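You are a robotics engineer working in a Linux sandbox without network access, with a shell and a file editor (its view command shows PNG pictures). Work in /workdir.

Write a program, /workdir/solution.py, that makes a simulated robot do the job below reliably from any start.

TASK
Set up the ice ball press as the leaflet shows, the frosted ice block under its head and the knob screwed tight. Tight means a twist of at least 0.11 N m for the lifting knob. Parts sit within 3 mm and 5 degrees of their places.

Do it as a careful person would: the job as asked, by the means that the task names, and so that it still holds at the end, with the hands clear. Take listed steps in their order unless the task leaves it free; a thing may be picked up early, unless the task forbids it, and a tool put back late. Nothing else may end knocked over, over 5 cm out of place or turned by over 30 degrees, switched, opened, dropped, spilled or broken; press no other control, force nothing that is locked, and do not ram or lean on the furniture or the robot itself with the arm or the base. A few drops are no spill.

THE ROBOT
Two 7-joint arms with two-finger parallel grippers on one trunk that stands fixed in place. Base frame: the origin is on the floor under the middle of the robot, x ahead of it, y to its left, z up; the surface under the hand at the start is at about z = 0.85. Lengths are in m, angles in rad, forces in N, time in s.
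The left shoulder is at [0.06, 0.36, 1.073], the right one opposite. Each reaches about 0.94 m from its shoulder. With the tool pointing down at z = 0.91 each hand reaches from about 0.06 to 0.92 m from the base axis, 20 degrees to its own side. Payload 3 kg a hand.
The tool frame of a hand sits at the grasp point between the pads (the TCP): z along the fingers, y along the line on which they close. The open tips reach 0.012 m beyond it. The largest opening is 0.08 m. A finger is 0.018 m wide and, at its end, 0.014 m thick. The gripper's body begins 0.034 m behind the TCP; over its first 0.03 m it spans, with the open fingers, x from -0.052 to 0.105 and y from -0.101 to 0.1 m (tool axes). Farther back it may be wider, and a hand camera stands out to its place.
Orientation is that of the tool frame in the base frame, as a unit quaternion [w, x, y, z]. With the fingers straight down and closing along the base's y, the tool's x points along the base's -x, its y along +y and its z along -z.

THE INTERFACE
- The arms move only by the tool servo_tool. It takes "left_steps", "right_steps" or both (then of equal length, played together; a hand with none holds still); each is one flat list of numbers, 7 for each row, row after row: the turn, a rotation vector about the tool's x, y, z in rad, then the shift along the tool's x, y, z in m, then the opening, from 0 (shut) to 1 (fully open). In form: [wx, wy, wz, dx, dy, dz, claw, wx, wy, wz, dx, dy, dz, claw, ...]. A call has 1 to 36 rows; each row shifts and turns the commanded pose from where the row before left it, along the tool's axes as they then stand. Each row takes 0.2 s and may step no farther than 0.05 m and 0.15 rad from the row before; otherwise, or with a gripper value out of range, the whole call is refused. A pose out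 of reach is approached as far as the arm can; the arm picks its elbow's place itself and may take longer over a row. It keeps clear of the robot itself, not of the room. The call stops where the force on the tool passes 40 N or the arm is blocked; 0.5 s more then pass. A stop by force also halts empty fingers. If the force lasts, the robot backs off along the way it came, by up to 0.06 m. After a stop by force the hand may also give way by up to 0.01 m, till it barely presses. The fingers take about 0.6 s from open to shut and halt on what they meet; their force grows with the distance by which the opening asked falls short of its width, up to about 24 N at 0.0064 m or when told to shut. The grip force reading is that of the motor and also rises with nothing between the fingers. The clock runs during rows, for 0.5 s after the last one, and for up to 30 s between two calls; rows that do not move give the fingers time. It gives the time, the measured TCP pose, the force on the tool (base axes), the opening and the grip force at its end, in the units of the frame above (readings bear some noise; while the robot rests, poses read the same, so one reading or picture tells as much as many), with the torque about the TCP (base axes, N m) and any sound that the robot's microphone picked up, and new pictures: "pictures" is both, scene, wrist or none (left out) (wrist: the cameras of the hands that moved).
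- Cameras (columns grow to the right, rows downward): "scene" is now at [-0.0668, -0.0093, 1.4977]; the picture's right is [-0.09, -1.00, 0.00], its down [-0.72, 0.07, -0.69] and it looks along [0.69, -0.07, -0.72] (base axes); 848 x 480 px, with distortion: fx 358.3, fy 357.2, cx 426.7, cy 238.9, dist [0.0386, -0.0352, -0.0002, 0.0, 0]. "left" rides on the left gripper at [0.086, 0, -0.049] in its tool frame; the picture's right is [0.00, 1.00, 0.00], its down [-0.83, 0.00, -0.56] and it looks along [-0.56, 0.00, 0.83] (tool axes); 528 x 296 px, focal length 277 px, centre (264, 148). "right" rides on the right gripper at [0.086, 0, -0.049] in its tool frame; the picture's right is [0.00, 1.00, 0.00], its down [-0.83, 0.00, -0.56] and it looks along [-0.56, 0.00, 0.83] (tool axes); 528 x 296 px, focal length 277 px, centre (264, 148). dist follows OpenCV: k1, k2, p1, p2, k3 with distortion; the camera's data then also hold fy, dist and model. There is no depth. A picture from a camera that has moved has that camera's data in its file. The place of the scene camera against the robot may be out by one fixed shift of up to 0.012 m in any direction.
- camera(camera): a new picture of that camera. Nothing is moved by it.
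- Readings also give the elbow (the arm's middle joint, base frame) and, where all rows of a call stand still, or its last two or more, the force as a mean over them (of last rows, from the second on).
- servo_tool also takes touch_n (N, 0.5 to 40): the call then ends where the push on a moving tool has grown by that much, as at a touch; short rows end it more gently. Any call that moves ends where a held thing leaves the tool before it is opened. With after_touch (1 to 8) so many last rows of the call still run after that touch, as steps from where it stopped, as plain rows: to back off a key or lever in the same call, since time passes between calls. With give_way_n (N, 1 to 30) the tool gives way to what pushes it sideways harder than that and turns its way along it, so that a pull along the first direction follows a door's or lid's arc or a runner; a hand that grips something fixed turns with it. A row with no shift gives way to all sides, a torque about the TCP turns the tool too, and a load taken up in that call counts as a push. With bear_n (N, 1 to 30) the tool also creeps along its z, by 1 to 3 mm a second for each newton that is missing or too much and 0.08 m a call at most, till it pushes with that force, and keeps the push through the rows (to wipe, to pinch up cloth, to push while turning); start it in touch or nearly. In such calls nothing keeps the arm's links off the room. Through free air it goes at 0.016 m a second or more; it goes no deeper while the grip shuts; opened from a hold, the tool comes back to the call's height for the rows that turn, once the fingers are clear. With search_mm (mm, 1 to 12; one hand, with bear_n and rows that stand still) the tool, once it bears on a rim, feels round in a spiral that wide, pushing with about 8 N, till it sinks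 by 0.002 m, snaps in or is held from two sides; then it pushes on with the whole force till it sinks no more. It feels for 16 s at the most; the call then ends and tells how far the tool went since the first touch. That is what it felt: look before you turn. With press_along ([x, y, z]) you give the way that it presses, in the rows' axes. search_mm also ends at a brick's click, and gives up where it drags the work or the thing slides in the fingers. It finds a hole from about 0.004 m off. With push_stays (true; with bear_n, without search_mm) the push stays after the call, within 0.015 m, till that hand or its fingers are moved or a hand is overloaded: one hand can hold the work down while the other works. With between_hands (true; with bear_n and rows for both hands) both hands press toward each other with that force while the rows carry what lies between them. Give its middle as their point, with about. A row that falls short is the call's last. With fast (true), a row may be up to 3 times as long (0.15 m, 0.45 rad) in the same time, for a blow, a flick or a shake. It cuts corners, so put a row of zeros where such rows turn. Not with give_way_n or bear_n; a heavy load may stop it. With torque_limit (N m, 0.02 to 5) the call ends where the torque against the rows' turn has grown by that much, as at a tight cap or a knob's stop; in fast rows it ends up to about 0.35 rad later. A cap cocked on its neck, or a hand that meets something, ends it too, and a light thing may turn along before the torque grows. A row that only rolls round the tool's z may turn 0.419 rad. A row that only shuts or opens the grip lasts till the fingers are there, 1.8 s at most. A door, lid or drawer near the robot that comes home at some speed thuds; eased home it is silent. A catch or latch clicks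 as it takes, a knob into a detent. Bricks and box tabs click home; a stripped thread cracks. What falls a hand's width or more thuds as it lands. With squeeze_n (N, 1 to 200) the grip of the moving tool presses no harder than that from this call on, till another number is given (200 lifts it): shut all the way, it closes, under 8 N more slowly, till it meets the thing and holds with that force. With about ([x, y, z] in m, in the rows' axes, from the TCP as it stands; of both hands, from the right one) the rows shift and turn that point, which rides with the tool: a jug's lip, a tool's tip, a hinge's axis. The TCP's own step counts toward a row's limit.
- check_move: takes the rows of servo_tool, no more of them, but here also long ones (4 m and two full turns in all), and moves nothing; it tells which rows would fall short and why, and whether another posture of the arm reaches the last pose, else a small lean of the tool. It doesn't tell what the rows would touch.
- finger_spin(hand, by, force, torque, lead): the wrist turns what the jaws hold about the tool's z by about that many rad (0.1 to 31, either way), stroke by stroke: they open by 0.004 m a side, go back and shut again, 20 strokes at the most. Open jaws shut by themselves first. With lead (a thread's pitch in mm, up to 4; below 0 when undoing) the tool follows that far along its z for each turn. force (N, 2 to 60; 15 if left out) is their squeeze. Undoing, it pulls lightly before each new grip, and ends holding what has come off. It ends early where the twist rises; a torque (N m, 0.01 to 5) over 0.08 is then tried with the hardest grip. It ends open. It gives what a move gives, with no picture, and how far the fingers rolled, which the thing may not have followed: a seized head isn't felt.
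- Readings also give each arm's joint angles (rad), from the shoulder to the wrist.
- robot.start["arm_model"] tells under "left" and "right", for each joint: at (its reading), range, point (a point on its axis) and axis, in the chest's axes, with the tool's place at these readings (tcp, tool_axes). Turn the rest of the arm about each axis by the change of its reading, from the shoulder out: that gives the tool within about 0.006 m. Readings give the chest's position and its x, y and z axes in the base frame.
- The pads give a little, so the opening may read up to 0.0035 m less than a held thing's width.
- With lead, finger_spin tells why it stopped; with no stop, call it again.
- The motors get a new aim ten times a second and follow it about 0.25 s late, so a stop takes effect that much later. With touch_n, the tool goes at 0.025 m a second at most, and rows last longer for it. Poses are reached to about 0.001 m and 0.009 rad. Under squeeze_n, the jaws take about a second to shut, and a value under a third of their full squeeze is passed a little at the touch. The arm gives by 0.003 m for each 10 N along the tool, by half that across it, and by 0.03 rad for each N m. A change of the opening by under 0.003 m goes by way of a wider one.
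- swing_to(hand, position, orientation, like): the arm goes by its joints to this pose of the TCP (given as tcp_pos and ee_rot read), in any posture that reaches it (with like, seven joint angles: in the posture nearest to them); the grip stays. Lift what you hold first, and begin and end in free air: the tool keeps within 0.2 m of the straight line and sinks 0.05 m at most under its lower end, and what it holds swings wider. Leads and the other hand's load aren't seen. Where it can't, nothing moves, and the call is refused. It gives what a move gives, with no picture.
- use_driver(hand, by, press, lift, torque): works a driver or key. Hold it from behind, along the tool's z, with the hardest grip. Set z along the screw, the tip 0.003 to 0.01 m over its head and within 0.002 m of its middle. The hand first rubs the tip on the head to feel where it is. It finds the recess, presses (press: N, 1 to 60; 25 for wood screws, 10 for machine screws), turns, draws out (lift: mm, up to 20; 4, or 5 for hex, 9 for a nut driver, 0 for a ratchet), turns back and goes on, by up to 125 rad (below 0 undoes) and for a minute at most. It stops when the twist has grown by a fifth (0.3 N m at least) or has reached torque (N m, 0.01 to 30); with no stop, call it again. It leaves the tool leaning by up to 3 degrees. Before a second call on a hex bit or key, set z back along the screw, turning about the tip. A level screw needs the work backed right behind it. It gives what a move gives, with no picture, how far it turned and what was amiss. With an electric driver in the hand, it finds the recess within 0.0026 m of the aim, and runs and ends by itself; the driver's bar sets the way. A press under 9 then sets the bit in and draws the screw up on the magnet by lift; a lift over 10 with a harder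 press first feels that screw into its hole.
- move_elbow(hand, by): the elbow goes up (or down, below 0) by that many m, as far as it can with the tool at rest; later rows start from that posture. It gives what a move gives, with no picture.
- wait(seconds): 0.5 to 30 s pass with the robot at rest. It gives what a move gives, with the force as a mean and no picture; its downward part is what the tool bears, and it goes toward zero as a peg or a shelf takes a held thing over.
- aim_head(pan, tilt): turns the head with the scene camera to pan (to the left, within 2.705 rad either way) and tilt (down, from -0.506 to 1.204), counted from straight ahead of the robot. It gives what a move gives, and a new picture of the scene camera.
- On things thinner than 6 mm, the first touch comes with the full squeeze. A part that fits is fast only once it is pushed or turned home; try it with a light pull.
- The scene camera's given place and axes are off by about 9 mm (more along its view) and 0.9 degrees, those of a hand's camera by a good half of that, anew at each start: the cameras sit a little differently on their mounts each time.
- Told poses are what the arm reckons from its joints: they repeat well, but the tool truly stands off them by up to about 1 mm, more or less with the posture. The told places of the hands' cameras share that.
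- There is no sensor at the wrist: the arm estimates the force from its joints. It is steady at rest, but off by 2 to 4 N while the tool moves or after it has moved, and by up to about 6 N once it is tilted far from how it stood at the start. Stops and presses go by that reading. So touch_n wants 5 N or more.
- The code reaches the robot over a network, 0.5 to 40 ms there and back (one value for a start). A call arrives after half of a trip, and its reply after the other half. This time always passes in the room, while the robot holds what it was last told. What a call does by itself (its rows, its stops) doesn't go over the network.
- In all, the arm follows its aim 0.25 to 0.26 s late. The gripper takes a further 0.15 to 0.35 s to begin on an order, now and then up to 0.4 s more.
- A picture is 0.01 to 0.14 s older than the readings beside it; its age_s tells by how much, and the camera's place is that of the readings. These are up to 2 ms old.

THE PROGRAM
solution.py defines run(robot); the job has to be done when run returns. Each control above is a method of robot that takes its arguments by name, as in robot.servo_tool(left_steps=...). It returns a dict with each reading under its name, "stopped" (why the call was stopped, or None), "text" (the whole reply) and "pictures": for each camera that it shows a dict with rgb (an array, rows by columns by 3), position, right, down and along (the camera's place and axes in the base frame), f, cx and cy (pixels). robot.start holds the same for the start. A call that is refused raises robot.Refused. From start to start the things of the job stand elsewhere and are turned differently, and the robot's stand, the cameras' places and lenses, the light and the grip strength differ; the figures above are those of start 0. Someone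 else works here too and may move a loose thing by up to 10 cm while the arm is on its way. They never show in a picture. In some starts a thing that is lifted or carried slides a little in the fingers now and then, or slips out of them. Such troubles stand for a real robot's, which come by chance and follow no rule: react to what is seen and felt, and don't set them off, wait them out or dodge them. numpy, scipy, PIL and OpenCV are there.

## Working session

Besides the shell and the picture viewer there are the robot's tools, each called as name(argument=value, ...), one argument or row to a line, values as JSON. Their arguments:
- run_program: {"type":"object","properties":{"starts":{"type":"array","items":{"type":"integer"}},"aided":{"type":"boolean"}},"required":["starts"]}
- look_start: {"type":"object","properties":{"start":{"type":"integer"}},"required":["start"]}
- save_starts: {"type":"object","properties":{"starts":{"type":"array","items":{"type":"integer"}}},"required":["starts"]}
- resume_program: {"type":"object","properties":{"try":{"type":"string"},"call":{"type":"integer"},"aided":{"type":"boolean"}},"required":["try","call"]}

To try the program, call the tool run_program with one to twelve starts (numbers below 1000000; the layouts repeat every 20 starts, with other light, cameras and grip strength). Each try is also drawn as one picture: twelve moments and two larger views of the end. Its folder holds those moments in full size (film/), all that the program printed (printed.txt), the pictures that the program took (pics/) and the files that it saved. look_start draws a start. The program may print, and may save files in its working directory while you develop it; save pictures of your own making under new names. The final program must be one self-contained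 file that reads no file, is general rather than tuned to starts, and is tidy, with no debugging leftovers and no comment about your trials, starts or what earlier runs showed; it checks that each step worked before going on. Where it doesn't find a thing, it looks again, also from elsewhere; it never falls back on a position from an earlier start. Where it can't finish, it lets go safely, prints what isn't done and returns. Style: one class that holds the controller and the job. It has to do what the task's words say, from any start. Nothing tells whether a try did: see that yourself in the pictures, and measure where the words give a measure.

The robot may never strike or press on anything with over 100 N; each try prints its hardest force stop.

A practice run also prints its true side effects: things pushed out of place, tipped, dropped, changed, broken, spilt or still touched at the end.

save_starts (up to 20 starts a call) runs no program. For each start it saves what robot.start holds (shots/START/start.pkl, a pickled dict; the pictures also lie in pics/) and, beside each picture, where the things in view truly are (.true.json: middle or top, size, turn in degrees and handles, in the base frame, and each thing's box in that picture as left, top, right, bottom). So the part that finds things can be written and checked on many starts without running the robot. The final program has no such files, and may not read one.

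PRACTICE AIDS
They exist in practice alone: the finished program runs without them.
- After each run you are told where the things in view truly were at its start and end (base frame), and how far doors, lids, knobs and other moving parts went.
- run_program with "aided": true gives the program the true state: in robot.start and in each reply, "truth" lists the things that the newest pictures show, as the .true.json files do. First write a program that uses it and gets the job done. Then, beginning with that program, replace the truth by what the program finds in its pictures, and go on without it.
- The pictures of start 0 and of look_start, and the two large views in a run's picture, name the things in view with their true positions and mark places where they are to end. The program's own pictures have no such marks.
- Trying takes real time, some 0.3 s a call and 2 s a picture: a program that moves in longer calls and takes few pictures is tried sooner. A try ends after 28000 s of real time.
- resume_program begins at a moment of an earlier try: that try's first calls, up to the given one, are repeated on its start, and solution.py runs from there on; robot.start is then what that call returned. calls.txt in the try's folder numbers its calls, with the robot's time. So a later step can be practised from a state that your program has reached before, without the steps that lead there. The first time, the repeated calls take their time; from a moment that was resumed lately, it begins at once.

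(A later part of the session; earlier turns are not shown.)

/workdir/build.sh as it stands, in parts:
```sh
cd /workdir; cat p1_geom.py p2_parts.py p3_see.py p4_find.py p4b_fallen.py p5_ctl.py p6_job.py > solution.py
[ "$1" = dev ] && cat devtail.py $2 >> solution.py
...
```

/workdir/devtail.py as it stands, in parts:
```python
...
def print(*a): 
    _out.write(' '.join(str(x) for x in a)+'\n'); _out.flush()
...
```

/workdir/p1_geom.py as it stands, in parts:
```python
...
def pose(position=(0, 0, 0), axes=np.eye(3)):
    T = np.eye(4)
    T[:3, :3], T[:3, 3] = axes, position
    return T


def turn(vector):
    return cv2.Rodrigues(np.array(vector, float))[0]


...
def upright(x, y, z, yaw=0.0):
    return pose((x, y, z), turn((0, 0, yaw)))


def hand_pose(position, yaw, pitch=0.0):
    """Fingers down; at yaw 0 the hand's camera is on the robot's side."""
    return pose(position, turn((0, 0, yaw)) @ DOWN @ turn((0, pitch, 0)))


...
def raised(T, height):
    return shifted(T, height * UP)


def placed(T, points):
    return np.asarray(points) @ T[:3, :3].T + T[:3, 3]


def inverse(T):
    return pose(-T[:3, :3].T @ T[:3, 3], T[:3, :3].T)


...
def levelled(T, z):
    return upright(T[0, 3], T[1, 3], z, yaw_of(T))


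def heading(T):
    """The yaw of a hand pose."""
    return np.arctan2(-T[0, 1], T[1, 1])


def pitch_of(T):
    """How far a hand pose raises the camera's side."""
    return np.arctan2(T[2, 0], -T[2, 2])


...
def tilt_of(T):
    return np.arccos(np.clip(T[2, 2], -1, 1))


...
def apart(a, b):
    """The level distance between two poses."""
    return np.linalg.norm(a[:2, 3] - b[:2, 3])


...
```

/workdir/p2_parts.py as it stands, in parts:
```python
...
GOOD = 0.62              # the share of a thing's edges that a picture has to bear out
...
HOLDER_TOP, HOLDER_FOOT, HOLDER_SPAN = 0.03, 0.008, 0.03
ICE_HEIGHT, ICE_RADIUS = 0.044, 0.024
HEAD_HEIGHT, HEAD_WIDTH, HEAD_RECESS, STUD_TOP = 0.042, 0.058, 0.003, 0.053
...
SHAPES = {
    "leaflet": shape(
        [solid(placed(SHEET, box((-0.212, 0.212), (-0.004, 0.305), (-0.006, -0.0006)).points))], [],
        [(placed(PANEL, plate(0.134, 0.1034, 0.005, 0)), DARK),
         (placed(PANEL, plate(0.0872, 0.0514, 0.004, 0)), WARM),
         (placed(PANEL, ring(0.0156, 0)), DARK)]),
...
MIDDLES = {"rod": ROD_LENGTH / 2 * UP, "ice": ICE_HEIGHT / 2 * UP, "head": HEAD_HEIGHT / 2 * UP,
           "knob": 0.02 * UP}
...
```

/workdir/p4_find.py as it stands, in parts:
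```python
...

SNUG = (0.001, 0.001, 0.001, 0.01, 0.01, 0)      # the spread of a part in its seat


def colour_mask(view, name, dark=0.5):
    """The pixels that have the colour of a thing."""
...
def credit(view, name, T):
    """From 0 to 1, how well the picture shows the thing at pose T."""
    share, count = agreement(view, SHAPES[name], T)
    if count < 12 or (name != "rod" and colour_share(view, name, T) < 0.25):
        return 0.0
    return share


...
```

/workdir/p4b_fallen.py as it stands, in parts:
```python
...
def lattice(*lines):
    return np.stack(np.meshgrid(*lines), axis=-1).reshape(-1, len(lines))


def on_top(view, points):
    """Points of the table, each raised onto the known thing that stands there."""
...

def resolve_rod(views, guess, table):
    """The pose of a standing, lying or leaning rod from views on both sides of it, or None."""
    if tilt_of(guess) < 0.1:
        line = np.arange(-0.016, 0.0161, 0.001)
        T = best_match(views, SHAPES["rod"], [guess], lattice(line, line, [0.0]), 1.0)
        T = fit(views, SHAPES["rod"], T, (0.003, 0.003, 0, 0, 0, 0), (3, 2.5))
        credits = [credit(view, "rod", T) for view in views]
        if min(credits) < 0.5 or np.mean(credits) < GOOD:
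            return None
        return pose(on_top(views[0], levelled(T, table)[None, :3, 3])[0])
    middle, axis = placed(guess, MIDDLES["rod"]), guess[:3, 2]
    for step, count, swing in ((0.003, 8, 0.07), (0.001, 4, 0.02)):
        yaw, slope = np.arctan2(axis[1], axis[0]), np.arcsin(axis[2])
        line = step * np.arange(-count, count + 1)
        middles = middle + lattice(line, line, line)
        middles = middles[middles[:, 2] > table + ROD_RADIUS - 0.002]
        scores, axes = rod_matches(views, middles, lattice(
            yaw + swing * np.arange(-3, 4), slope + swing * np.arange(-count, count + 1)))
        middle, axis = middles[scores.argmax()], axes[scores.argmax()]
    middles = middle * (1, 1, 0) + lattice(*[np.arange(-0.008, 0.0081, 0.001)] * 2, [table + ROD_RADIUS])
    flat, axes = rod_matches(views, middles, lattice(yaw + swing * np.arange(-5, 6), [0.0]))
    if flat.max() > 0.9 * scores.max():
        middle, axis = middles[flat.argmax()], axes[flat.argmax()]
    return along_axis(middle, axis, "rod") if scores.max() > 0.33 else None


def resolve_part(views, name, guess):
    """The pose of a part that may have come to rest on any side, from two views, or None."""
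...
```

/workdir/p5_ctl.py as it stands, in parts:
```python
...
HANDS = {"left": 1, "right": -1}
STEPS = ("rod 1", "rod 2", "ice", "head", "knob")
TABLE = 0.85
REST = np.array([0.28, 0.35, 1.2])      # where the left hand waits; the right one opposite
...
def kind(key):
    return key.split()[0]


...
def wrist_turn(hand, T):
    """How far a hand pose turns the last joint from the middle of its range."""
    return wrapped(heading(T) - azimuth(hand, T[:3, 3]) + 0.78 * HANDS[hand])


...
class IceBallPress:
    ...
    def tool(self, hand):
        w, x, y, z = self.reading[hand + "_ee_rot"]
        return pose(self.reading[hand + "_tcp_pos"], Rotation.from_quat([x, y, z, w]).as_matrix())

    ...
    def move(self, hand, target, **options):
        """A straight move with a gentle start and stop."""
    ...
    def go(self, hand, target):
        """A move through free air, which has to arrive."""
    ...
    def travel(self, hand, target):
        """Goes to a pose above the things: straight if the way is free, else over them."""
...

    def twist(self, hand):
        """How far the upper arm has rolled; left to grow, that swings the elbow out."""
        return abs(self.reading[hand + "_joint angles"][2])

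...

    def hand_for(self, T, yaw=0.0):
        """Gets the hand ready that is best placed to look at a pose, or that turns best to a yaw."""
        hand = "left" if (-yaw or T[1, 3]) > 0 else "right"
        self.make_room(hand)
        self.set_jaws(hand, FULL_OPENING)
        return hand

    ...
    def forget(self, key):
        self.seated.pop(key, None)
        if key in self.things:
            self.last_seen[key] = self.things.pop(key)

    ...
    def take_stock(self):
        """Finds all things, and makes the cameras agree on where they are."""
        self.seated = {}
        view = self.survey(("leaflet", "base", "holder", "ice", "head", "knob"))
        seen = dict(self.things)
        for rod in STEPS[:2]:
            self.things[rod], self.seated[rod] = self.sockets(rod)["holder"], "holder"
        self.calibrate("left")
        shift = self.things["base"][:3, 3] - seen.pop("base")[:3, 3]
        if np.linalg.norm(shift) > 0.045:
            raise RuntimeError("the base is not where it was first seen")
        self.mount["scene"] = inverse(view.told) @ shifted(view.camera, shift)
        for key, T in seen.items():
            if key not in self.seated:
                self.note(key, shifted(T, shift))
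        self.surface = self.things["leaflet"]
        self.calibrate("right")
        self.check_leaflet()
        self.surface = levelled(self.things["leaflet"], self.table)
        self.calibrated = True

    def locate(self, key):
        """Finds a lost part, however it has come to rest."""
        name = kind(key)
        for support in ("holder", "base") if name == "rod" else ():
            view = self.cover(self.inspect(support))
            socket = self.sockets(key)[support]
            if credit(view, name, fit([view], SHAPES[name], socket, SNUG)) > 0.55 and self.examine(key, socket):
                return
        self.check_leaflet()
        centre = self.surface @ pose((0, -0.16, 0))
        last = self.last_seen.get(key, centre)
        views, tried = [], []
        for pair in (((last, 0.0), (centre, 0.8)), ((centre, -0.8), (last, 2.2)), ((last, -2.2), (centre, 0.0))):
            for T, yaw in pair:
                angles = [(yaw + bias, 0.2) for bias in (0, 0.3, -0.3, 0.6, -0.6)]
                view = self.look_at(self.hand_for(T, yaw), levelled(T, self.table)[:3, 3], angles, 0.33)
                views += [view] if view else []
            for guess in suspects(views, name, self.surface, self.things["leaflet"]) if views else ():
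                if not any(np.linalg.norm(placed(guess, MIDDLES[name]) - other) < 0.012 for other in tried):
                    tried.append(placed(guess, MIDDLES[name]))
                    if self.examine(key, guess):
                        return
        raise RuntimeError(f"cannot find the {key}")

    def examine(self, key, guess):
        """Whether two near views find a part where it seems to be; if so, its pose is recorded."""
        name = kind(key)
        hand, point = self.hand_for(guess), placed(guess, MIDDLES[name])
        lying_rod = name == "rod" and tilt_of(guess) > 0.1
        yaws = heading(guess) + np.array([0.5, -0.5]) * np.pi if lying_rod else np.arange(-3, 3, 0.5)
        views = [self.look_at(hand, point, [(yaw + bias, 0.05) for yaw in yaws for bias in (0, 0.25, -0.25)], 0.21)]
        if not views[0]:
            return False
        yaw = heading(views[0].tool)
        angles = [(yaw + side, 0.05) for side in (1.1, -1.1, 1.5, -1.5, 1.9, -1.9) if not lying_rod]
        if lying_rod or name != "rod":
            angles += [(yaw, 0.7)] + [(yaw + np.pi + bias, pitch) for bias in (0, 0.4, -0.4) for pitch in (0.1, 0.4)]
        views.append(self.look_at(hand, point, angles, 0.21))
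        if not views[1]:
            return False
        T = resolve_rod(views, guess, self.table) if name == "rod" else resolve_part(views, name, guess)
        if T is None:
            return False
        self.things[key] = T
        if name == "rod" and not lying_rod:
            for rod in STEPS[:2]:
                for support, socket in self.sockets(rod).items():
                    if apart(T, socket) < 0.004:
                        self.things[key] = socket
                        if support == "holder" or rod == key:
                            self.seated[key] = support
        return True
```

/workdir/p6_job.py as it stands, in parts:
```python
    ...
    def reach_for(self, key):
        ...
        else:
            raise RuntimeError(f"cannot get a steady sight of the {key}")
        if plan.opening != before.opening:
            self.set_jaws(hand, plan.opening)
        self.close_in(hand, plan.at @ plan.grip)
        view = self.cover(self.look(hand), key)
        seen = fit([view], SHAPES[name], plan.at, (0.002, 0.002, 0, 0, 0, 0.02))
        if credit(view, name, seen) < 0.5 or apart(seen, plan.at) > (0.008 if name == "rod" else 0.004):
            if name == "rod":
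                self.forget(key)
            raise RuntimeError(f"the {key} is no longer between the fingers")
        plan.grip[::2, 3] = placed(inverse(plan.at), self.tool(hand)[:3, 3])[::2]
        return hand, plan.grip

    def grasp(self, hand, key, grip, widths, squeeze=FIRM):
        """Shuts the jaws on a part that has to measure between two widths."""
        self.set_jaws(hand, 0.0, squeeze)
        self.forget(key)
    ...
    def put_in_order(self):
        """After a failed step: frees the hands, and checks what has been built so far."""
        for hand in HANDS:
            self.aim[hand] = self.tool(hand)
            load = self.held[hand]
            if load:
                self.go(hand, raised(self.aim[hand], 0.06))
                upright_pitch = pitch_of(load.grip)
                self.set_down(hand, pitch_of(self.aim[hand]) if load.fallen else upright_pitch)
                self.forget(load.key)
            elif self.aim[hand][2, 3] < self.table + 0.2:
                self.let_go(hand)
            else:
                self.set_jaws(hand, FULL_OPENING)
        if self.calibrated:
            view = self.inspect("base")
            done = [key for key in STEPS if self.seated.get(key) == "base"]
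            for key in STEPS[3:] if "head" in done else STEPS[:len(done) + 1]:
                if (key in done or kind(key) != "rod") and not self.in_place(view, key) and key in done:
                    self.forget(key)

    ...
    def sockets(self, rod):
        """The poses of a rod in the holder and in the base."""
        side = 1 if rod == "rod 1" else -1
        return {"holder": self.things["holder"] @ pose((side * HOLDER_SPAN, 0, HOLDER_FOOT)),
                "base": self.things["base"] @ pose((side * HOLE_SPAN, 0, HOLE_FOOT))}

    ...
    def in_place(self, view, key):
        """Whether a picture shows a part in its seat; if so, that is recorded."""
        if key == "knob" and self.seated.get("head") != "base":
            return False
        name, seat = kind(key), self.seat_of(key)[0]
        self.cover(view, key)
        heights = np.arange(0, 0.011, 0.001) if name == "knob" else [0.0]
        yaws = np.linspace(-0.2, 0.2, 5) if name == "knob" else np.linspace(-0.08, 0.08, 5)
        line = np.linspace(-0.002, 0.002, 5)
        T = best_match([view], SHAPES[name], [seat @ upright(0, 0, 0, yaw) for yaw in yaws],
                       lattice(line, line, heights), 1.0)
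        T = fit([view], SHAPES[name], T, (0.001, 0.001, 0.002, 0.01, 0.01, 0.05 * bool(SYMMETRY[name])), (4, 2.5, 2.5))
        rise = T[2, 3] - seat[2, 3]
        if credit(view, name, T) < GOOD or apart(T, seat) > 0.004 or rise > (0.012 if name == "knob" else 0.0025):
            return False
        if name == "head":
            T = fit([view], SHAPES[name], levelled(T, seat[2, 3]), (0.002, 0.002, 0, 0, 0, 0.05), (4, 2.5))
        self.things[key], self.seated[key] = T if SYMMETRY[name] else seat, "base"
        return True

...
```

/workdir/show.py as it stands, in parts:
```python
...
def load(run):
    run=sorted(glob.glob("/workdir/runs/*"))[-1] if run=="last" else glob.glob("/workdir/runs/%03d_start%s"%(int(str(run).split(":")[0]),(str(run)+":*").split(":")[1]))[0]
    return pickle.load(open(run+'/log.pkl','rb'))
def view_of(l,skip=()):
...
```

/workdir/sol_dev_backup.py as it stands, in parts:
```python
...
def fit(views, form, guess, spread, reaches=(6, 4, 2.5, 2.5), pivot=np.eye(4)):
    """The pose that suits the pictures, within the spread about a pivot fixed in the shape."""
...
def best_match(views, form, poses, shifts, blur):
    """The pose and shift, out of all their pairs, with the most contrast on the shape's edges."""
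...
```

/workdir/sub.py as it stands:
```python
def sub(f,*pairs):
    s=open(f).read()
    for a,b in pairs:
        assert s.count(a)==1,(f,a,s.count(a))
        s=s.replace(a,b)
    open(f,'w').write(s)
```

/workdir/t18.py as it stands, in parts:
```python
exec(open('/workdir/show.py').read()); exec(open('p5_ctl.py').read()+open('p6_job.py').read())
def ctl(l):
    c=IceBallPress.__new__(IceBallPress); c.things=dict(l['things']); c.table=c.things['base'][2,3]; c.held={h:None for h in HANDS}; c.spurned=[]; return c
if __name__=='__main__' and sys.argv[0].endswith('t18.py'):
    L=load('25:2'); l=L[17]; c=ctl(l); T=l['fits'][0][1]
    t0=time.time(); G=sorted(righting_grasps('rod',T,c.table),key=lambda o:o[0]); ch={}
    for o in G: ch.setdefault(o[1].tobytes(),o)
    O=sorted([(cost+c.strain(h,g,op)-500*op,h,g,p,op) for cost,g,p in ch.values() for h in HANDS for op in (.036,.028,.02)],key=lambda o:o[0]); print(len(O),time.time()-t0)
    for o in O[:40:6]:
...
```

```bash
cd /workdir && cat > t25.py <<'E'
exec(open('/workdir/t18.py').read())
L=load(sys.argv[1]); a,b=map(int,sys.argv[2:4])
for i,l in enumerate(L):
    if l['hand']=='scene' or not a<=i<=b: continue
    h=l['hand']; T=l['tool']; j=l['read'][h+'_joint angles']
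    print(i,l['call'],h[0],'yaw %.1f p %.1f wt %.1f'%(heading(T),pitch_of(T),wrist_turn(h,T)),T[:3,3].round(2),np.round(j,1),'el',np.round(l['read'][h+'_elbow'],2),l['tag'])
E
python3 t25.py 37:44 1 23; echo;  python3 t25.py 37:46 12 23; echo; python3 t25.py 28:26 12 23; grep swing runs/037_start4[46]/dev.txt | cut -c1-140
```

```text
1 9 l yaw 0.0 p 0.0 wt 1.6 [ 0.49 -0.06  1.05] [ 0.2  0.2  0.6  1.9 -0.2  1.1  0.9] el [0.19 0.29 1.36]  sight base
2 12 l yaw 0.8 p 0.0 wt 2.3 [ 0.54 -0.09  1.  ] [ 0.4  0.4  0.5  1.7 -0.2  1.   1.7] el [0.23 0.26 1.33]  sight base
3 15 l yaw -0.0 p 0.2 wt 1.5 [ 0.56 -0.07  1.01] [ 0.2  0.6  0.6  1.5 -0.1  1.3  0.8] el [0.28 0.26 1.3 ]  sight base
4 18 l yaw -0.3 p -0.2 wt 1.2 [ 0.5  -0.06  1.  ] [ 0.1  0.2  0.6  2.1 -0.4  0.7  0.7] el [0.18 0.29 1.37]  sight base
5 21 l yaw -1.1 p -0.0 wt 0.4 [ 0.54 -0.06  0.99] [ 0.1  0.4  0.7  1.8 -0.3  1.  -0.2] el [0.24 0.29 1.33]  sight base
6 26 r yaw 0.0 p -0.0 wt -1.4 [ 0.5  -0.07  1.05] [ 0.1 -0.1  0.5  2.2  0.   1.   0.6] el [ 0.11 -0.32  1.39]  sight base
7 29 r yaw -0.8 p 0.0 wt -2.1 [ 0.55 -0.06  0.99] [ 0.2  0.2  0.4  2.1 -0.1  0.9  1.4] el [ 0.18 -0.31  1.37]  sight base
8 32 r yaw 0.0 p 0.2 wt -1.3 [ 0.56 -0.07  1.  ] [ 0.1  0.3  0.5  1.8 -0.   1.2  0.5] el [ 0.22 -0.31  1.35]  sight base
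9 35 r yaw 0.3 p -0.2 wt -1.0 [ 0.5  -0.09  1.  ] [ 0.1 -0.1  0.5  2.4 -0.   0.5  0.3] el [ 0.1  -0.32  1.39]  sight base
10 38 r yaw 1.1 p -0.0 wt -0.2 [ 0.55 -0.08  0.99] [ 0.1  0.1  0.5  2.1 -0.1  0.9 -0.5] el [ 0.18 -0.31  1.38]  sight base
11 43 r yaw 0.3 p -0.1 wt -0.7 [ 0.65 -0.22  1.08] [-0.   0.1  0.3  1.9 -0.   1.  -0. ] el [ 0.18 -0.34  1.38]  sight leaflet
12 49 l yaw -0.2 p 0.0 wt 1.0 [0.53 0.14 0.99] [-0.4  0.   0.8  2.3 -0.   0.9  0.2] el [0.14 0.33 1.39]  sight holder
13 54 l yaw -0.2 p 0.0 wt 1.0 [0.53 0.14 0.95] [-0.4  0.1  0.8  2.3 -0.1  0.8  0.3] el [0.17 0.34 1.38] 
14 61 l yaw -0.0 p 0.0 wt 1.5 [ 0.55 -0.11  1.03] [ 0.1  0.6  0.8  1.6 -0.4  1.2  1. ] el [0.27 0.27 1.31]  sight base gauge rod 1
15 70 l yaw -0.0 p 0.0 wt 1.5 [ 0.55 -0.11  1.05] [ 0.1  0.5  0.8  1.6 -0.4  1.2  1. ] el [0.26 0.28 1.32] 
16 75 l yaw -0.2 p 0.0 wt 0.9 [0.59 0.15 0.99] [-0.4  0.2  0.8  2.1 -0.2  0.9  0.3] el [0.19 0.35 1.37]  sight holder
17 82 l yaw -0.2 p 0.0 wt 0.9 [0.59 0.15 0.95] [-0.4  0.3  0.8  2.1 -0.3  0.8  0.3] el [0.22 0.36 1.36] 
18 88 l yaw -0.0 p -0.0 wt 1.4 [ 0.55 -0.03  1.03] [-0.1  0.4  0.8  1.8 -0.3  1.1  0.9] el [0.24 0.31 1.34]  sight base gauge rod 2
19 95 l yaw -0.0 p 0.0 wt 1.4 [ 0.55 -0.03  1.05] [-0.1  0.4  0.8  1.8 -0.3  1.1  0.9] el [0.23 0.31 1.35] 
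20 100 l yaw -1.3 p 0.0 wt 0.1 [0.54 0.05 0.96] [-0.4  0.4  1.   2.1 -0.4  0.9 -0.4] el [0.23 0.35 1.35]  sight ice
21 124 r yaw 0.4 p 0.0 wt -0.9 [ 0.51 -0.09  1.06] [ 0.  -0.1  0.5  2.2  0.   1.   0.1] el [ 0.11 -0.32  1.39]  sight base
22 137 r yaw 0.4 p 0.0 wt -0.9 [ 0.51 -0.09  1.06] [-0.1 -0.1  0.6  2.2  0.   1.   0.1] el [ 0.11 -0.32  1.39]  sight base
23 150 r yaw 0.4 p -0.0 wt -0.9 [ 0.51 -0.09  1.06] [-0.1 -0.1  0.6  2.2  0.   1.   0.1] el [ 0.11 -0.32  1.39]  sight base

12 49 l yaw -0.2 p -0.0 wt 0.9 [0.6  0.16 0.99] [-0.2  0.2  0.6  2.1 -0.2  0.9  0.3] el [0.2  0.34 1.37]  sight holder
13 53 l yaw -0.2 p -0.0 wt 0.9 [0.6  0.16 0.99] [-0.2  0.2  0.6  2.1 -0.1  0.9  0.2] el [0.2  0.34 1.37]  sight holder
14 64 l yaw -0.2 p -0.0 wt 0.9 [0.6  0.16 0.95] [-0.2  0.3  0.6  2.1 -0.2  0.8  0.3] el [0.21 0.35 1.36] 
15 70 l yaw -1.9 p 0.0 wt -0.4 [ 0.55 -0.1   1.03] [ 0.   0.6  0.9  1.6 -0.5  1.2 -0.9] el [0.27 0.29 1.31]  sight base gauge rod 1
16 77 l yaw -2.0 p 0.0 wt -0.4 [ 0.55 -0.1   1.05] [ 0.   0.6  0.9  1.6 -0.5  1.2 -0.9] el [0.27 0.29 1.31] 
17 83 l yaw -0.2 p 0.0 wt 0.9 [0.66 0.16 0.99] [-0.5  0.5  0.9  1.8 -0.4  1.   0.4] el [0.26 0.39 1.33]  sight holder
18 93 l yaw -0.2 p 0.0 wt 0.9 [0.66 0.16 0.95] [-0.5  0.5  0.9  1.9 -0.5  1.   0.4] el [0.28 0.4  1.32] 
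19 99 l yaw -1.9 p 0.0 wt -0.4 [ 0.48 -0.07  1.03] [-0.3  0.6  1.3  1.9 -0.6  1.2 -0.7] el [0.27 0.35 1.32]  sight base gauge rod 2
20 111 l yaw -1.9 p 0.0 wt -0.4 [ 0.48 -0.07  1.05] [-0.3  0.6  1.3  1.9 -0.6  1.2 -0.8] el [0.26 0.35 1.33] 
21 132 r yaw 0.8 p -0.0 wt -0.5 [ 0.49 -0.11  1.06] [ 0.1 -0.2  0.4  2.3  0.1  1.  -0.3] el [ 0.08 -0.33  1.4 ]  sight base
22 139 l yaw -0.3 p 0.0 wt 1.1 [0.46 0.12 0.97] [ 0.4 -0.1  0.1  2.5  0.   0.8  0.3] el [0.11 0.33 1.4 ]  sight ice
23 145 l yaw -0.3 p 0.0 wt 1.1 [0.46 0.12 0.9 ] [ 0.4  0.1  0.1  2.5 -0.   0.6  0.3] el [0.15 0.31 1.38] 

12 45 l yaw -0.2 p 0.0 wt 0.9 [0.6  0.16 0.99] [-0.   0.2  0.4  2.1 -0.1  0.9  0.2] el [0.19 0.33 1.37]  sight holder
13 49 l yaw -0.2 p 0.0 wt 0.9 [0.6  0.16 0.99] [-0.   0.2  0.4  2.1 -0.1  0.9  0.2] el [0.19 0.33 1.37]  sight holder
14 52 l yaw -0.2 p 0.0 wt 0.9 [0.6  0.16 0.95] [-0.   0.2  0.4  2.1 -0.1  0.8  0.2] el [0.21 0.33 1.36] 
15 58 l yaw -1.9 p -0.0 wt -0.4 [ 0.55 -0.1   1.03] [ 0.2  0.5  0.7  1.6 -0.3  1.2 -1. ] el [0.26 0.27 1.32]  sight base gauge rod 1
16 65 l yaw -1.9 p 0.0 wt -0.4 [ 0.55 -0.1   1.05] [ 0.2  0.5  0.7  1.6 -0.3  1.2 -1. ] el [0.25 0.27 1.32] 
17 70 l yaw -0.2 p 0.0 wt 0.9 [0.66 0.16 0.99] [ 0.   0.3  0.3  1.9 -0.1  1.   0.2] el [0.24 0.33 1.35]  sight holder
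18 74 l yaw -0.2 p 0.0 wt 0.9 [0.66 0.16 0.95] [ 0.   0.4  0.3  1.9 -0.2  0.9  0.2] el [0.25 0.33 1.34] 
19 80 l yaw -1.9 p -0.0 wt -0.4 [ 0.48 -0.07  1.03] [ 0.1  0.3  0.7  1.9 -0.2  1.  -1. ] el [0.2  0.29 1.36]  sight base gauge rod 2
20 95 l yaw -1.9 p -0.0 wt -0.4 [ 0.48 -0.07  1.05] [ 0.1  0.2  0.7  1.9 -0.2  1.1 -1. ] el [0.19 0.29 1.36] 
21 100 l yaw -0.3 p -0.0 wt 1.0 [0.46 0.12 0.97] [-0.  -0.1  0.6  2.5  0.1  0.8  0.2] el [0.1  0.32 1.4 ]  sight ice
22 104 l yaw -0.3 p -0.0 wt 1.1 [0.46 0.12 0.97] [-0.  -0.1  0.6  2.5  0.1  0.8  0.2] el [0.1  0.32 1.39]  sight ice
23 107 l yaw -0.3 p -0.0 wt 1.1 [0.46 0.12 0.9 ] [-0.   0.1  0.6  2.5 -0.1  0.6  0.3] el [0.16 0.32 1.38] 
runs/037_start44/dev.txt:  [109 swing_to t=149.8] ['[-0.6  0.1  1.2  1.8 -0.1  1.3 -0.7]->[ 0.5 -0.6  0.   2.3  0.   1.4  0.5]']
runs/037_start46/dev.txt:  [113 swing_to t=156.8] ['[-0.4  0.5  1.4  1.6 -0.5  1.5 -0.8]->[ 0.5 -0.6  0.   2.3  0.   1.4  0.5]']
```

View /workdir/runs/037_start44/film.png

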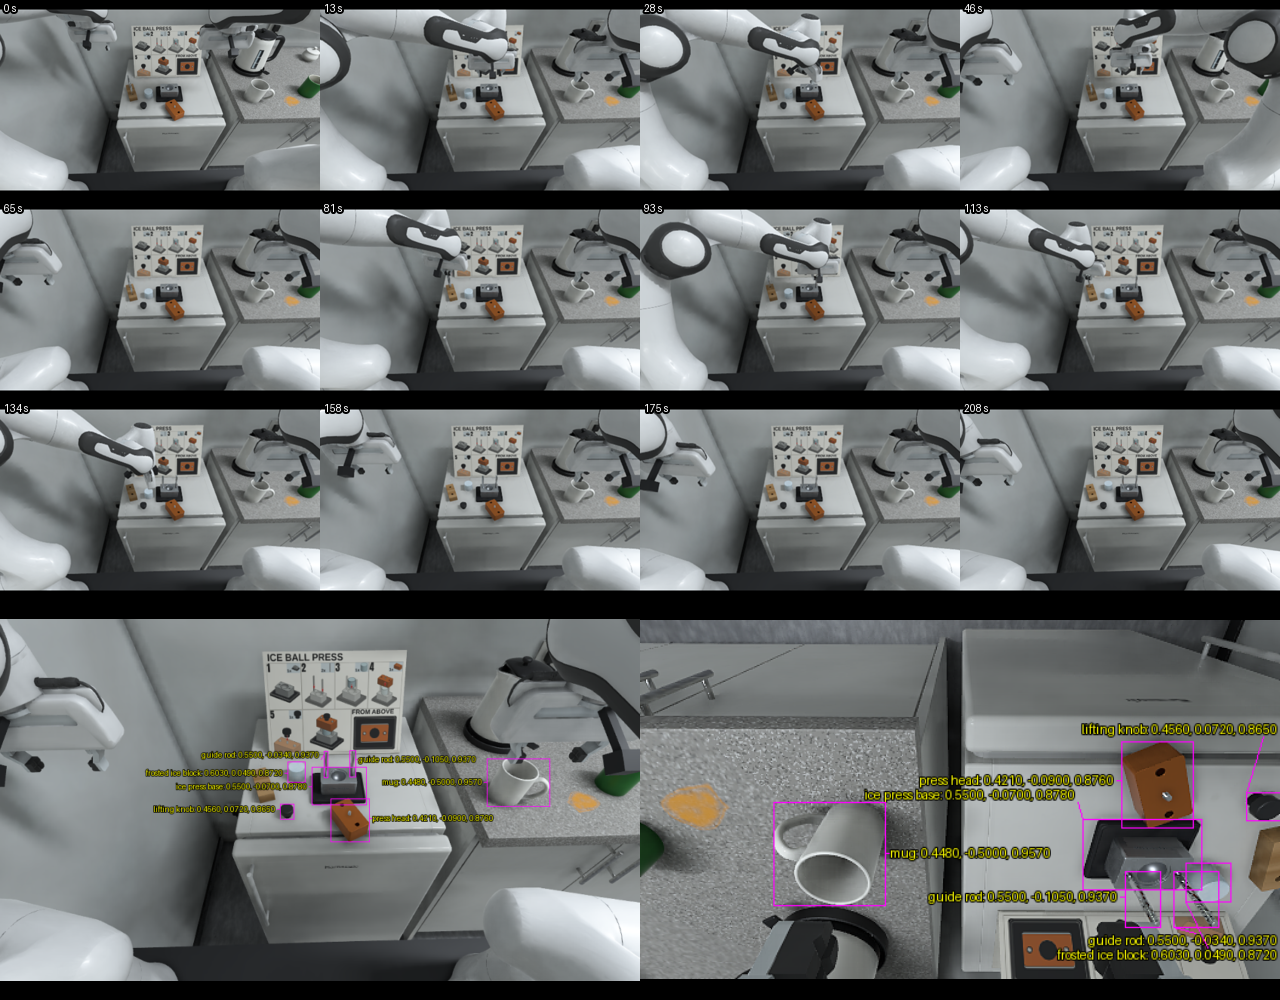

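```bash
cd /workdir && python3 - <<'E'
from sub import sub
s=open('p5_ctl.py').read()
a=s.index('    def twist(self, hand):'); b=s.index('    def hand_for(')
s=s[:a]+'''    def elbow_aside(self, hand):
        """How far the elbow stands out from the shoulder."""
        return HANDS[hand] * self.reading[hand + "_elbow"][1] - 0.36

    def twisted(self, hand):
        """Whether the upper arm has rolled so far that drawing the hand back would swing the elbow out."""
        return abs(self.reading[hand + "_joint angles"][2]) > 0.85 or self.elbow_aside(hand) > 0.06

    def untwist(self, hand, position):
        """Swings an arm that is well above the things back to a plain posture."""
        self.reading = self.robot.swing_to(hand=hand, position=list(position), orientation=[0, 0, 1, 0],
                                           like=self.robot.start[hand + "_joint angles"])
        self.aim[hand] = self.tool(hand)

    def park(self, hand):
        """Takes a hand up and aside, with the elbow straight behind the shoulder."""
        mirror = np.array([1, HANDS[hand], 1])
        rest, halfway = hand_pose(REST * mirror, 0), (0.38, 0.34, 1.17) * mirror
        if self.twisted(hand):
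            self.move(hand, raised(self.aim[hand], REST[2] - self.aim[hand][2, 3]))
            self.untwist(hand, (0.55, 0.2, 1.22) * mirror)
        if apart(self.aim[hand], rest) > 0.02:
            self.travel(hand, hand_pose(halfway, 0))
            if abs(self.elbow_aside(hand)) > 0.025:
                self.untwist(hand, halfway)
            self.go(hand, rest)

    def make_room(self, hand):
        for other in HANDS:
            if other != hand or self.twisted(hand):
                self.park(other)

'''+s[b:]
open('p5_ctl.py','w').write(s)
sub('p6_job.py',
('''                if (key in done or kind(key) != "rod") and not self.in_place(view, key) and key in done:
                    self.forget(key)''','''                lost = key not in self.things and kind(key) != "rod"
                if (key in done or lost) and not self.in_place(view, key):
                    self.forget(key)'''))
E
sed -n '/^#1[5-9]/,/^#22/p' runs/037_start43/dev.txt | cut -c1-140 | head -16; python3 show.py 37:43 "[17,19,38,39,40,28]" 1
```

```text
#15 in_place rod 1 True 0.92
#16 l sight holder True 1.00 err [0.3, 0.3, -0.2] 0.2 tilt 0.0/0
Trouble: the rod 2 slipped out of the fingers
#18 l sight base True 0.96 err [-1.0, -0.2, -0.2] 0.4 tilt 0.0/0
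#18 in_place rod 1 True 0.90
#19 l sight holder True 0.95 err [-1.4, 0.2, -0.2] 0.0 tilt 0.0/0
#20 l sight base True 0.97 err [-1.1, -0.1, -0.2] 0.3 tilt 0.0/0
#21 r sight leaflet True 1.00 err [0.7, 1.3, -0.2] 0.4 tilt 0.0/0
#25 examine rod guess [356.0, 135.6, 855.8] -> False truth [([0.491, 0.038, 0.937], 0), ([0.485, 0.277, 0.913], 5)]
#29 examine rod guess [486.2, 281.1, 934.8] -> False truth [([0.491, 0.038, 0.937], 0), ([0.485, 0.277, 0.913], 5)]
#31 examine rod guess [348.1, -111.8, 855.8] -> False truth [([0.491, 0.038, 0.937], 0), ([0.485, 0.277, 0.913], 5)]
#35 examine rod guess [351.6, 153.3, 855.8] -> False truth [([0.491, 0.038, 0.937], 0), ([0.485, 0.277, 0.913], 5)]
Trouble: cannot find the rod 2
#36 l sight base True 0.96 err [-1.1, -0.4, -0.2] 0.3 tilt 0.0/0
#36 in_place rod 1 True 0.92
#37 l sight holder True 0.95 err [-1.5, 0.2, -0.2] 0.0 tilt 0.0/0
```

View /workdir/v/a.png

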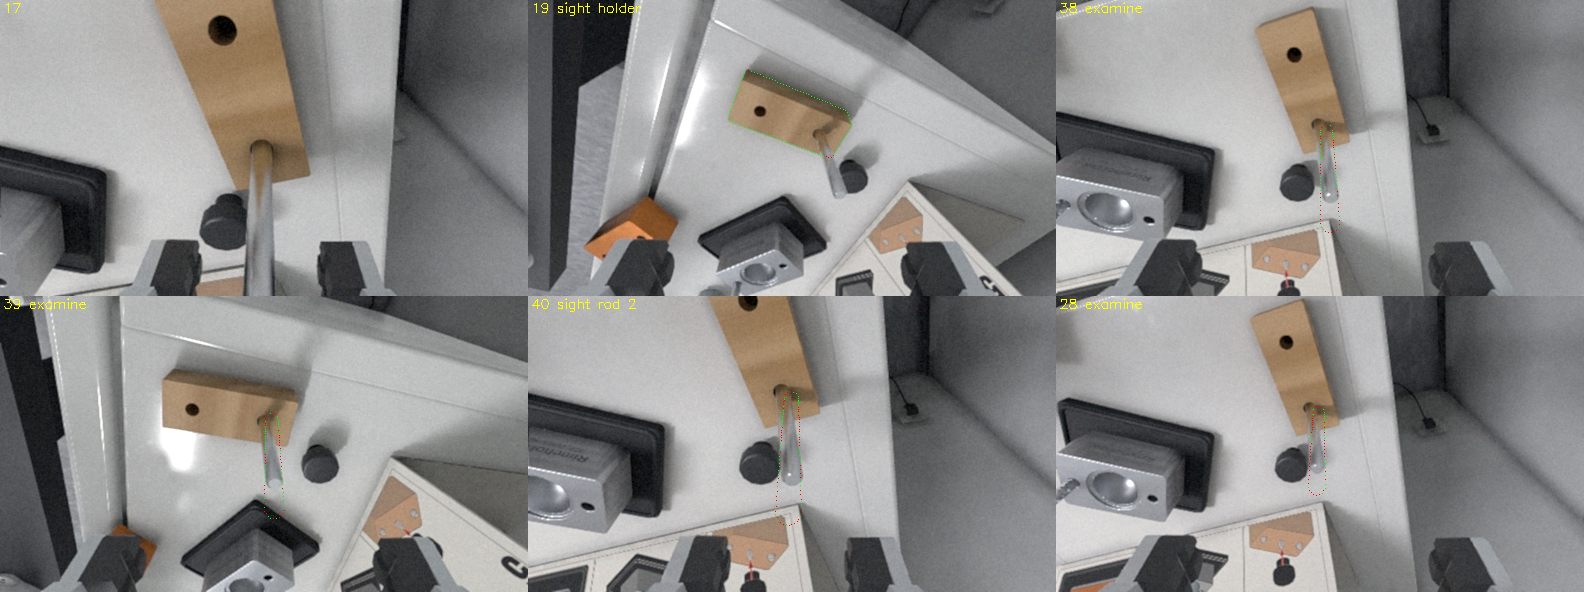

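```bash
cd /workdir && python3 - <<'E'
from sub import sub
sub('p4b_fallen.py',
('''def resolve_rod(views, guess, table):
    """The pose of a standing, lying or leaning rod from views on both sides of it, or None."""
    if tilt_of(guess) < 0.1:
        line = np.arange(-0.016, 0.0161, 0.001)
        T = best_match(views, SHAPES["rod"], [guess], lattice(line, line, [0.0]), 1.0)
        T = fit(views, SHAPES["rod"], T, (0.003, 0.003, 0, 0, 0, 0), (3, 2.5))
        credits = [credit(view, "rod", T) for view in views]
        if min(credits) < 0.5 or np.mean(credits) < GOOD:
            return None
        return pose(on_top(views[0], levelled(T, table)[None, :3, 3])[0])
''','''def in_socket(views, socket, play):
    """The pose of a rod in a hole, where it may lean any way by the play (rad)."""
    pivot = pose((0, 0, 0.011))
    line = np.arange(-int(play / 0.0125), int(play / 0.0125) + 1) * 0.0125
    poses = [socket @ pivot @ pose(axes=turn(lean)) @ inverse(pivot)
             for lean in lattice(line, line, [0.0]) if np.linalg.norm(lean) < play]
    T = best_match(views, SHAPES["rod"], poses, lattice(*[(-0.001, 0, 0.001)] * 2, [0.0]), 1.0)
    return fit(views, SHAPES["rod"], T, (0.0005, 0.0005, 0, 0.005, 0.005, 0), (3, 2.5), pivot)


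def standing_rod(views, guess, table, sockets):
    """The pose of a rod that stands free or in one of the (support, socket), from two views, or None."""
    line = np.arange(-0.016, 0.0161, 0.001)
    T = best_match(views, SHAPES["rod"], [pose(guess[:3, 3])], lattice(line, line, [0.0]), 1.0)
    T = fit(views, SHAPES["rod"], T, (0.003, 0.003, 0, 0, 0, 0), (3, 2.5))
    options = [in_socket(views, socket, PLAY[support]) for support, socket in sockets if apart(socket, guess) < 0.02]
    if all(apart(socket, T) > 0.004 for _, socket in sockets):
        options.append(pose(on_top(views[0], levelled(T, table)[None, :3, 3])[0]))
    credits = [[credit(view, "rod", T) for view in views] for T in options]
    good = [(np.mean(shares), k) for k, shares in enumerate(credits) if min(shares) > 0.5]
    return options[max(good)[1]] if good and max(good)[0] > GOOD else None


def fallen_rod(views, guess, table):
    """The pose of a rod that lies, flat or on something, from views on both sides of it, or None."""
'''))
sub('p2_parts.py',
('ICE_HEIGHT, ICE_RADIUS =','PLAY = {"holder": 0.105, "base": 0.045}      # how far a rod can lean in their holes (rad)\nICE_HEIGHT, ICE_RADIUS ='))
sub('p4_find.py',('''SNUG = (0.001, 0.001, 0.001, 0.01, 0.01, 0)      # the spread of a part in its seat


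''',''))
s=open('p5_ctl.py').read()
a=s.index('        T = resolve_rod(views')
s=s[:a]+'''        if name != "rod":
            T = resolve_part(views, name, guess)
        elif lying_rod:
            T = fallen_rod(views, guess, self.table)
        else:
            T = standing_rod(views, guess, self.table, [pair for rod in RODS for pair in self.sockets(rod).items()])
        if T is None:
            return False
        self.things[key] = T
        for rod in RODS if name == "rod" and not lying_rod else ():
            for support, socket in self.sockets(rod).items():
                if apart(T, socket) < 0.004 and (support == "holder" or (rod == key and tilt_of(T) < 0.02)):
                    self.seated[key] = support
        return True
'''
s=s.replace('STEPS[:2]','RODS').replace('STEPS = ("rod 1", "rod 2", "ice", "head", "knob")','RODS = ("rod 1", "rod 2")\nSTEPS = (*RODS, "ice", "head", "knob")')
open('p5_ctl.py','w').write(s)
sub('p5_ctl.py',
('tilt_of(guess) > 0.1\n','tilt_of(guess) > 0.2\n'),
('''            socket = self.sockets(key)[support]
            if credit(view, name, fit([view], SHAPES[name], socket, SNUG)) > 0.55 and self.examine(key, socket):''',
'''            socket = self.sockets(key)[support]
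            if credit(view, name, in_socket([view], socket, PLAY[support])) > 0.55 and self.examine(key, socket):'''))
sub('p6_job.py',
('''        heights = np.arange(0, 0.011, 0.001) if name == "knob" else [0.0]
        yaws = np.linspace(-0.2, 0.2, 5) if name == "knob" else np.linspace(-0.08, 0.08, 5)
        line = np.linspace(-0.002, 0.002, 5)
        T = best_match([view], SHAPES[name], [seat @ upright(0, 0, 0, yaw) for yaw in yaws],
                       lattice(line, line, heights), 1.0)
''','''        if name == "rod":
            T = in_socket([view], seat, PLAY["base"])
        else:
            heights = np.arange(0, 0.011, 0.001) if name == "knob" else [0.0]
            yaws = np.linspace(-0.2, 0.2, 5) if name == "knob" else np.linspace(-0.08, 0.08, 5)
            line = np.linspace(-0.002, 0.002, 5)
            T = best_match([view], SHAPES[name], [seat @ upright(0, 0, 0, yaw) for yaw in yaws],
                           lattice(line, line, heights), 1.0)
'''))
E
sh build.sh dev; grep -n "SNUG\|resolve_rod" *.py | grep -v "^solution\|p5_v2" | cut -c1-100
cat > t28.py <<'E'
exec(open('/workdir/t18.py').read())
L=load('37:43')
for pair in ((38,39),(28,29),(51,52),(59,60),(87,88)):
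    c=ctl(L[pair[1]]); views=[view_of(L[i],['rod 2']) for i in pair]; t0=time.time()
    so=[p for r in RODS for p in c.sockets(r).items()]
    T=standing_rod(views,L[pair[0]]['guess'],c.table,so)
    print(pair,T is not None and ((placed(T,MIDDLES['rod'])*1000).round(1),np.degrees(tilt_of(T)).round(1),[round(credit(v,'rod',T),2) for v in views]),'%.1fs'%(time.time()-t0))
for i in (19,37,20,18):
    c=ctl(L[i]); v=view_of(L[i],['rod 2'])
    for n,T in L[i]['fits']: c.things[n]=T
    sup='holder' if i in(19,37) else 'base'
    print(i,[round(credit(v,'rod',in_socket([v],c.sockets(r)[sup],PLAY[sup])),2) for r in RODS])
E
python3 t28.py
```

```text
sol_dev_backup.py:440:SNUG = (0.001, 0.001, 0.001, 0.01, 0.01, 0)      # the spread of a part in its
sol_dev_backup.py:676:def resolve_rod(views, guess, table):
sol_dev_backup.py:1149:            if credit(self.cover(view), name, fit([view], SHAPES[name], self.
sol_dev_backup.py:1175:        return resolve_rod(views, guess, self.table) if name == "rod" else re
t17.py:12:    T=resolve_rod(V,g,.8495)
(38, 39) (array([484.6, 277. , 912.7]), np.float64(4.4), [np.float64(0.88), np.float64(0.85)]) 0.7s
(28, 29) (array([484.1, 276.7, 912.6]), np.float64(5.6), [np.float64(0.88), np.float64(0.89)]) 0.5s
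(51, 52) (array([484.1, 276.5, 912.6]), np.float64(5.5), [np.float64(0.84), np.float64(0.87)]) 0.5s
(59, 60) (array([483.7, 276.9, 912.6]), np.float64(5.6), [np.float64(0.84), np.float64(1.0)]) 0.6s
(87, 88) (array([484.4, 276.4, 912.6]), np.float64(5.7), [np.float64(0.94), np.float64(0.84)]) 0.5s
19 [np.float64(0.39), np.float64(0.91)]
37 [np.float64(0.34), np.float64(0.82)]
20 [0.0, np.float64(0.36)]
18 [0.0, np.float64(0.45)]
```

run_program(
  starts=[43,44,46,51,56],
  aided=true,
)

```text
start 43: the program ran to its end; ended at 501 s after 262 calls; force stops 0; side effects: none; picture: runs/038_start43/film.png
truly, at the start (base frame, m): ice press base middle [0.51, 0.069, 0.878], turned -121.0 degrees; guide rod middle [0.422, 0.272, 0.913], turned -87.0 degrees; guide rod middle [0.482, 0.275, 0.913], turned -87.0 degrees; frosted ice block middle [0.491, -0.116, 0.872], turned 16.0 degrees; press head middle [0.343, 0.023, 0.876], turned 61.0 degrees; lifting knob middle [0.547, 0.236, 0.865], turned -102.0 degrees; rod holder middle [0.452, 0.273, 0.865], turned -87.0 degrees; kettle lid middle [0.659, -0.415, 1.125], turned to -0.0 degrees (shut 0.0, open 82.0); mug middle [0.398, -0.35, 0.957], turned -120.0 degrees; leaflet middle [0.731, 0.049, 0.983], turned -86.0 degrees; kettle middle [0.658, -0.443, 1.024], turned -90.0 degrees; kettle base middle [0.658, -0.412, 0.921], turned -90.0 degrees; kettle switch middle [0.562, -0.467, 0.948], turned to 0.0 degrees (shut 0.0, open 14.0)
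truly, at the end (base frame, m): ice press base middle [0.51, 0.069, 0.878], turned -121.0 degrees; guide rod middle [0.491, 0.038, 0.937], turned -109.0 degrees; guide rod middle [0.528, 0.1, 0.937], turned -109.0 degrees; frosted ice block middle [0.509, 0.068, 0.925], turned 25.0 degrees; press head middle [0.509, 0.068, 0.97], turned 58.0 degrees; lifting knob middle [0.509, 0.068, 1.001], turned -77.0 degrees; mug middle [0.398, -0.35, 0.957], turned -120.0 degrees; rod holder middle [0.452, 0.273, 0.865], turned -87.0 degrees; kettle lid middle [0.659, -0.415, 1.125], turned to -0.0 degrees (shut 0.0, open 82.0); kettle switch middle [0.562, -0.467, 0.948], turned to 0.0 degrees (shut 0.0, open 14.0); mug middle [0.438, -0.65, 0.957], turned -70.0 degrees; kettle middle [0.658, -0.443, 1.024], turned -90.0 degrees
truly, parts that move: kettle lid turns from 0 (shut) to 82 (open) degrees: -0 at the start, -0 to -0 on the way, -0 at the end; kettle switch turns from 0 (shut) to 14 (open) degrees: 0 at the start, 0 to 0 on the way, 0 at the end; under counter fridge door turns from 0 (shut) to 112 (open) degrees: 0 at the start, 0 to 0 on the way, 0 at the end

start 44: the program ran to its end; ended at 428 s after 197 calls; force stops 0; side effects: none; picture: runs/038_start44/film.png
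truly, at the start (base frame, m): ice press base middle [0.55, -0.07, 0.878], turned -90.0 degrees; guide rod middle [0.53, 0.137, 0.913], turned -72.0 degrees; guide rod middle [0.587, 0.155, 0.913], turned -72.0 degrees; frosted ice block middle [0.538, 0.046, 0.872], turned -92.0 degrees; press head middle [0.421, -0.09, 0.876], turned 27.0 degrees; lifting knob middle [0.456, 0.072, 0.865], turned 15.0 degrees; rod holder middle [0.559, 0.146, 0.865], turned -72.0 degrees; mug middle [0.448, -0.5, 0.957], turned -120.0 degrees; kettle lid middle [0.709, -0.565, 1.125], turned to -0.0 degrees (shut 0.0, open 82.0); leaflet middle [0.799, -0.07, 0.983], turned -90.0 degrees; kettle middle [0.708, -0.593, 1.024], turned -90.0 degrees; kettle switch middle [0.612, -0.617, 0.948], turned to 0.0 degrees (shut 0.0, open 14.0); kettle base middle [0.708, -0.562, 0.921], turned -90.0 degrees
truly, at the end (base frame, m): ice press base middle [0.55, -0.07, 0.878], turned -90.0 degrees; guide rod middle [0.55, -0.106, 0.937], turned -57.0 degrees; guide rod middle [0.55, -0.034, 0.937], turned -57.0 degrees; frosted ice block middle [0.55, -0.07, 0.925], turned -107.0 degrees; press head middle [0.55, -0.07, 0.97], turned 89.0 degrees; lifting knob middle [0.55, -0.07, 1.001], turned 14.0 degrees; mug middle [0.448, -0.5, 0.957], turned -120.0 degrees
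truly, parts that move: kettle lid turns from 0 (shut) to 82 (open) degrees: -0 at the start, -0 to -0 on the way, -0 at the end; kettle switch turns from 0 (shut) to 14 (open) degrees: 0 at the start, 0 to 0 on the way, 0 at the end; under counter fridge door turns from 0 (shut) to 112 (open) degrees: 0 at the start, 0 to 0 on the way, 0 at the end

start 46: the program ran to its end; ended at 495 s after 244 calls; force stops 0; side effects: none; picture: runs/038_start46/film.png
truly, at the start (base frame, m): ice press base middle [0.518, -0.084, 0.878], turned -22.0 degrees; guide rod middle [0.596, 0.159, 0.913], turned -87.0 degrees; guide rod middle [0.656, 0.162, 0.913], turned -87.0 degrees; frosted ice block middle [0.462, 0.12, 0.872], turned -97.0 degrees; press head middle [0.535, -0.265, 0.876], turned 152.0 degrees; lifting knob middle [0.569, 0.058, 0.865], turned -119.0 degrees; mug middle [0.448, -0.5, 0.957], turned -120.0 degrees; kettle lid middle [0.709, -0.565, 1.125], turned to -0.0 degrees (shut 0.0, open 82.0); rod holder middle [0.626, 0.16, 0.865], turned -87.0 degrees; kettle middle [0.708, -0.593, 1.024], turned -90.0 degrees; kettle switch middle [0.612, -0.617, 0.948], turned to 0.0 degrees (shut 0.0, open 14.0); kettle base middle [0.708, -0.562, 0.921], turned -90.0 degrees; leaflet middle [0.769, -0.103, 0.983], turned -85.0 degrees
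truly, at the end (base frame, m): ice press base middle [0.518, -0.084, 0.878], turned -22.0 degrees; guide rod middle [0.551, -0.097, 0.937], turned 170.0 degrees; guide rod middle [0.484, -0.071, 0.937], turned 169.0 degrees; frosted ice block middle [0.517, -0.084, 0.925], turned -104.0 degrees; press head middle [0.518, -0.084, 0.97], turned 159.0 degrees; lifting knob middle [0.518, -0.084, 1.001], turned 115.0 degrees; mug middle [0.448, -0.5, 0.957], turned -120.0 degrees
truly, parts that move: kettle lid turns from 0 (shut) to 82 (open) degrees: -0 at the start, -0 to -0 on the way, -0 at the end; kettle switch turns from 0 (shut) to 14 (open) degrees: 0 at the start, 0 to 0 on the way, 0 at the end

start 51: the program ran to its end; ended at 475 s after 216 calls; force stops 0; side effects: none; picture: runs/038_start51/film.png
truly, at the start (base frame, m): ice press base middle [0.488, -0.034, 0.878], turned -77.0 degrees; guide rod middle [0.526, 0.152, 0.913], turned -83.0 degrees; guide rod middle [0.586, 0.159, 0.913], turned -83.0 degrees; frosted ice block middle [0.409, 0.134, 0.872], turned -153.0 degrees; press head middle [0.547, -0.241, 0.876], turned -147.0 degrees; lifting knob middle [0.424, -0.208, 0.865], turned 127.0 degrees; rod holder middle [0.556, 0.155, 0.865], turned -83.0 degrees; leaflet middle [0.731, -0.104, 0.983], turned -87.0 degrees; kettle lid middle [0.659, -0.565, 1.125], turned to -0.0 degrees (shut 0.0, open 82.0); kettle middle [0.658, -0.593, 1.024], turned -90.0 degrees; mug middle [0.398, -0.5, 0.957], turned -120.0 degrees; kettle base middle [0.658, -0.562, 0.921], turned -90.0 degrees; kettle switch middle [0.561, -0.617, 0.948], turned to 0.0 degrees (shut 0.0, open 14.0)
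truly, at the end (base frame, m): ice press base middle [0.488, -0.034, 0.878], turned -77.0 degrees; guide rod middle [0.497, -0.069, 0.937], turned -43.0 degrees; guide rod middle [0.48, 0.001, 0.937], turned -43.0 degrees; frosted ice block middle [0.488, -0.034, 0.925], turned 144.0 degrees; press head middle [0.489, -0.034, 0.97], turned -76.0 degrees; lifting knob middle [0.489, -0.034, 1.001], turned 118.0 degrees; mug middle [0.398, -0.5, 0.957], turned -120.0 degrees; kettle lid middle [0.659, -0.565, 1.125], turned to -0.0 degrees (shut 0.0, open 82.0)
truly, parts that move: kettle lid turns from 0 (shut) to 82 (open) degrees: -0 at the start, -0 to -0 on the way, -0 at the end; kettle switch turns from 0 (shut) to 14 (open) degrees: 0 at the start, 0 to 0 on the way, 0 at the end

start 56: the program ran to its end; ended at 581 s after 307 calls; force stops 0; side effects: none; picture: runs/038_start56/film.png
truly, at the start (base frame, m): ice press base middle [0.635, -0.003, 0.878], turned -12.0 degrees; guide rod middle [0.645, 0.127, 0.913], turned -98.0 degrees; guide rod middle [0.705, 0.118, 0.913], turned -98.0 degrees; frosted ice block middle [0.54, 0.126, 0.872], turned 72.0 degrees; press head middle [0.542, -0.172, 0.876], turned 40.0 degrees; lifting knob middle [0.503, -0.079, 0.865], turned 23.0 degrees; rod holder middle [0.675, 0.123, 0.865], turned -98.0 degrees; mug middle [0.498, -0.5, 0.957], turned -120.0 degrees; leaflet middle [0.849, -0.07, 0.983], turned -90.0 degrees
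truly, at the end (base frame, m): ice press base middle [0.635, -0.003, 0.878], turned -12.0 degrees; guide rod middle [0.599, 0.005, 0.937], turned 179.0 degrees; guide rod middle [0.669, -0.011, 0.937], turned 179.0 degrees; frosted ice block middle [0.635, -0.004, 0.925], turned 82.0 degrees; press head middle [0.634, -0.003, 0.97], turned -14.0 degrees; lifting knob middle [0.634, -0.003, 1.001], turned 89.0 degrees; mug middle [0.498, -0.5, 0.957], turned -120.0 degrees
truly, parts that move: kettle lid turns from 0 (shut) to 82 (open) degrees: -0 at the start, -0 to -0 on the way, -0 at the end; under counter fridge door turns from 0 (shut) to 112 (open) degrees: 0 at the start, 0 to 0 on the way, 0 at the end
```

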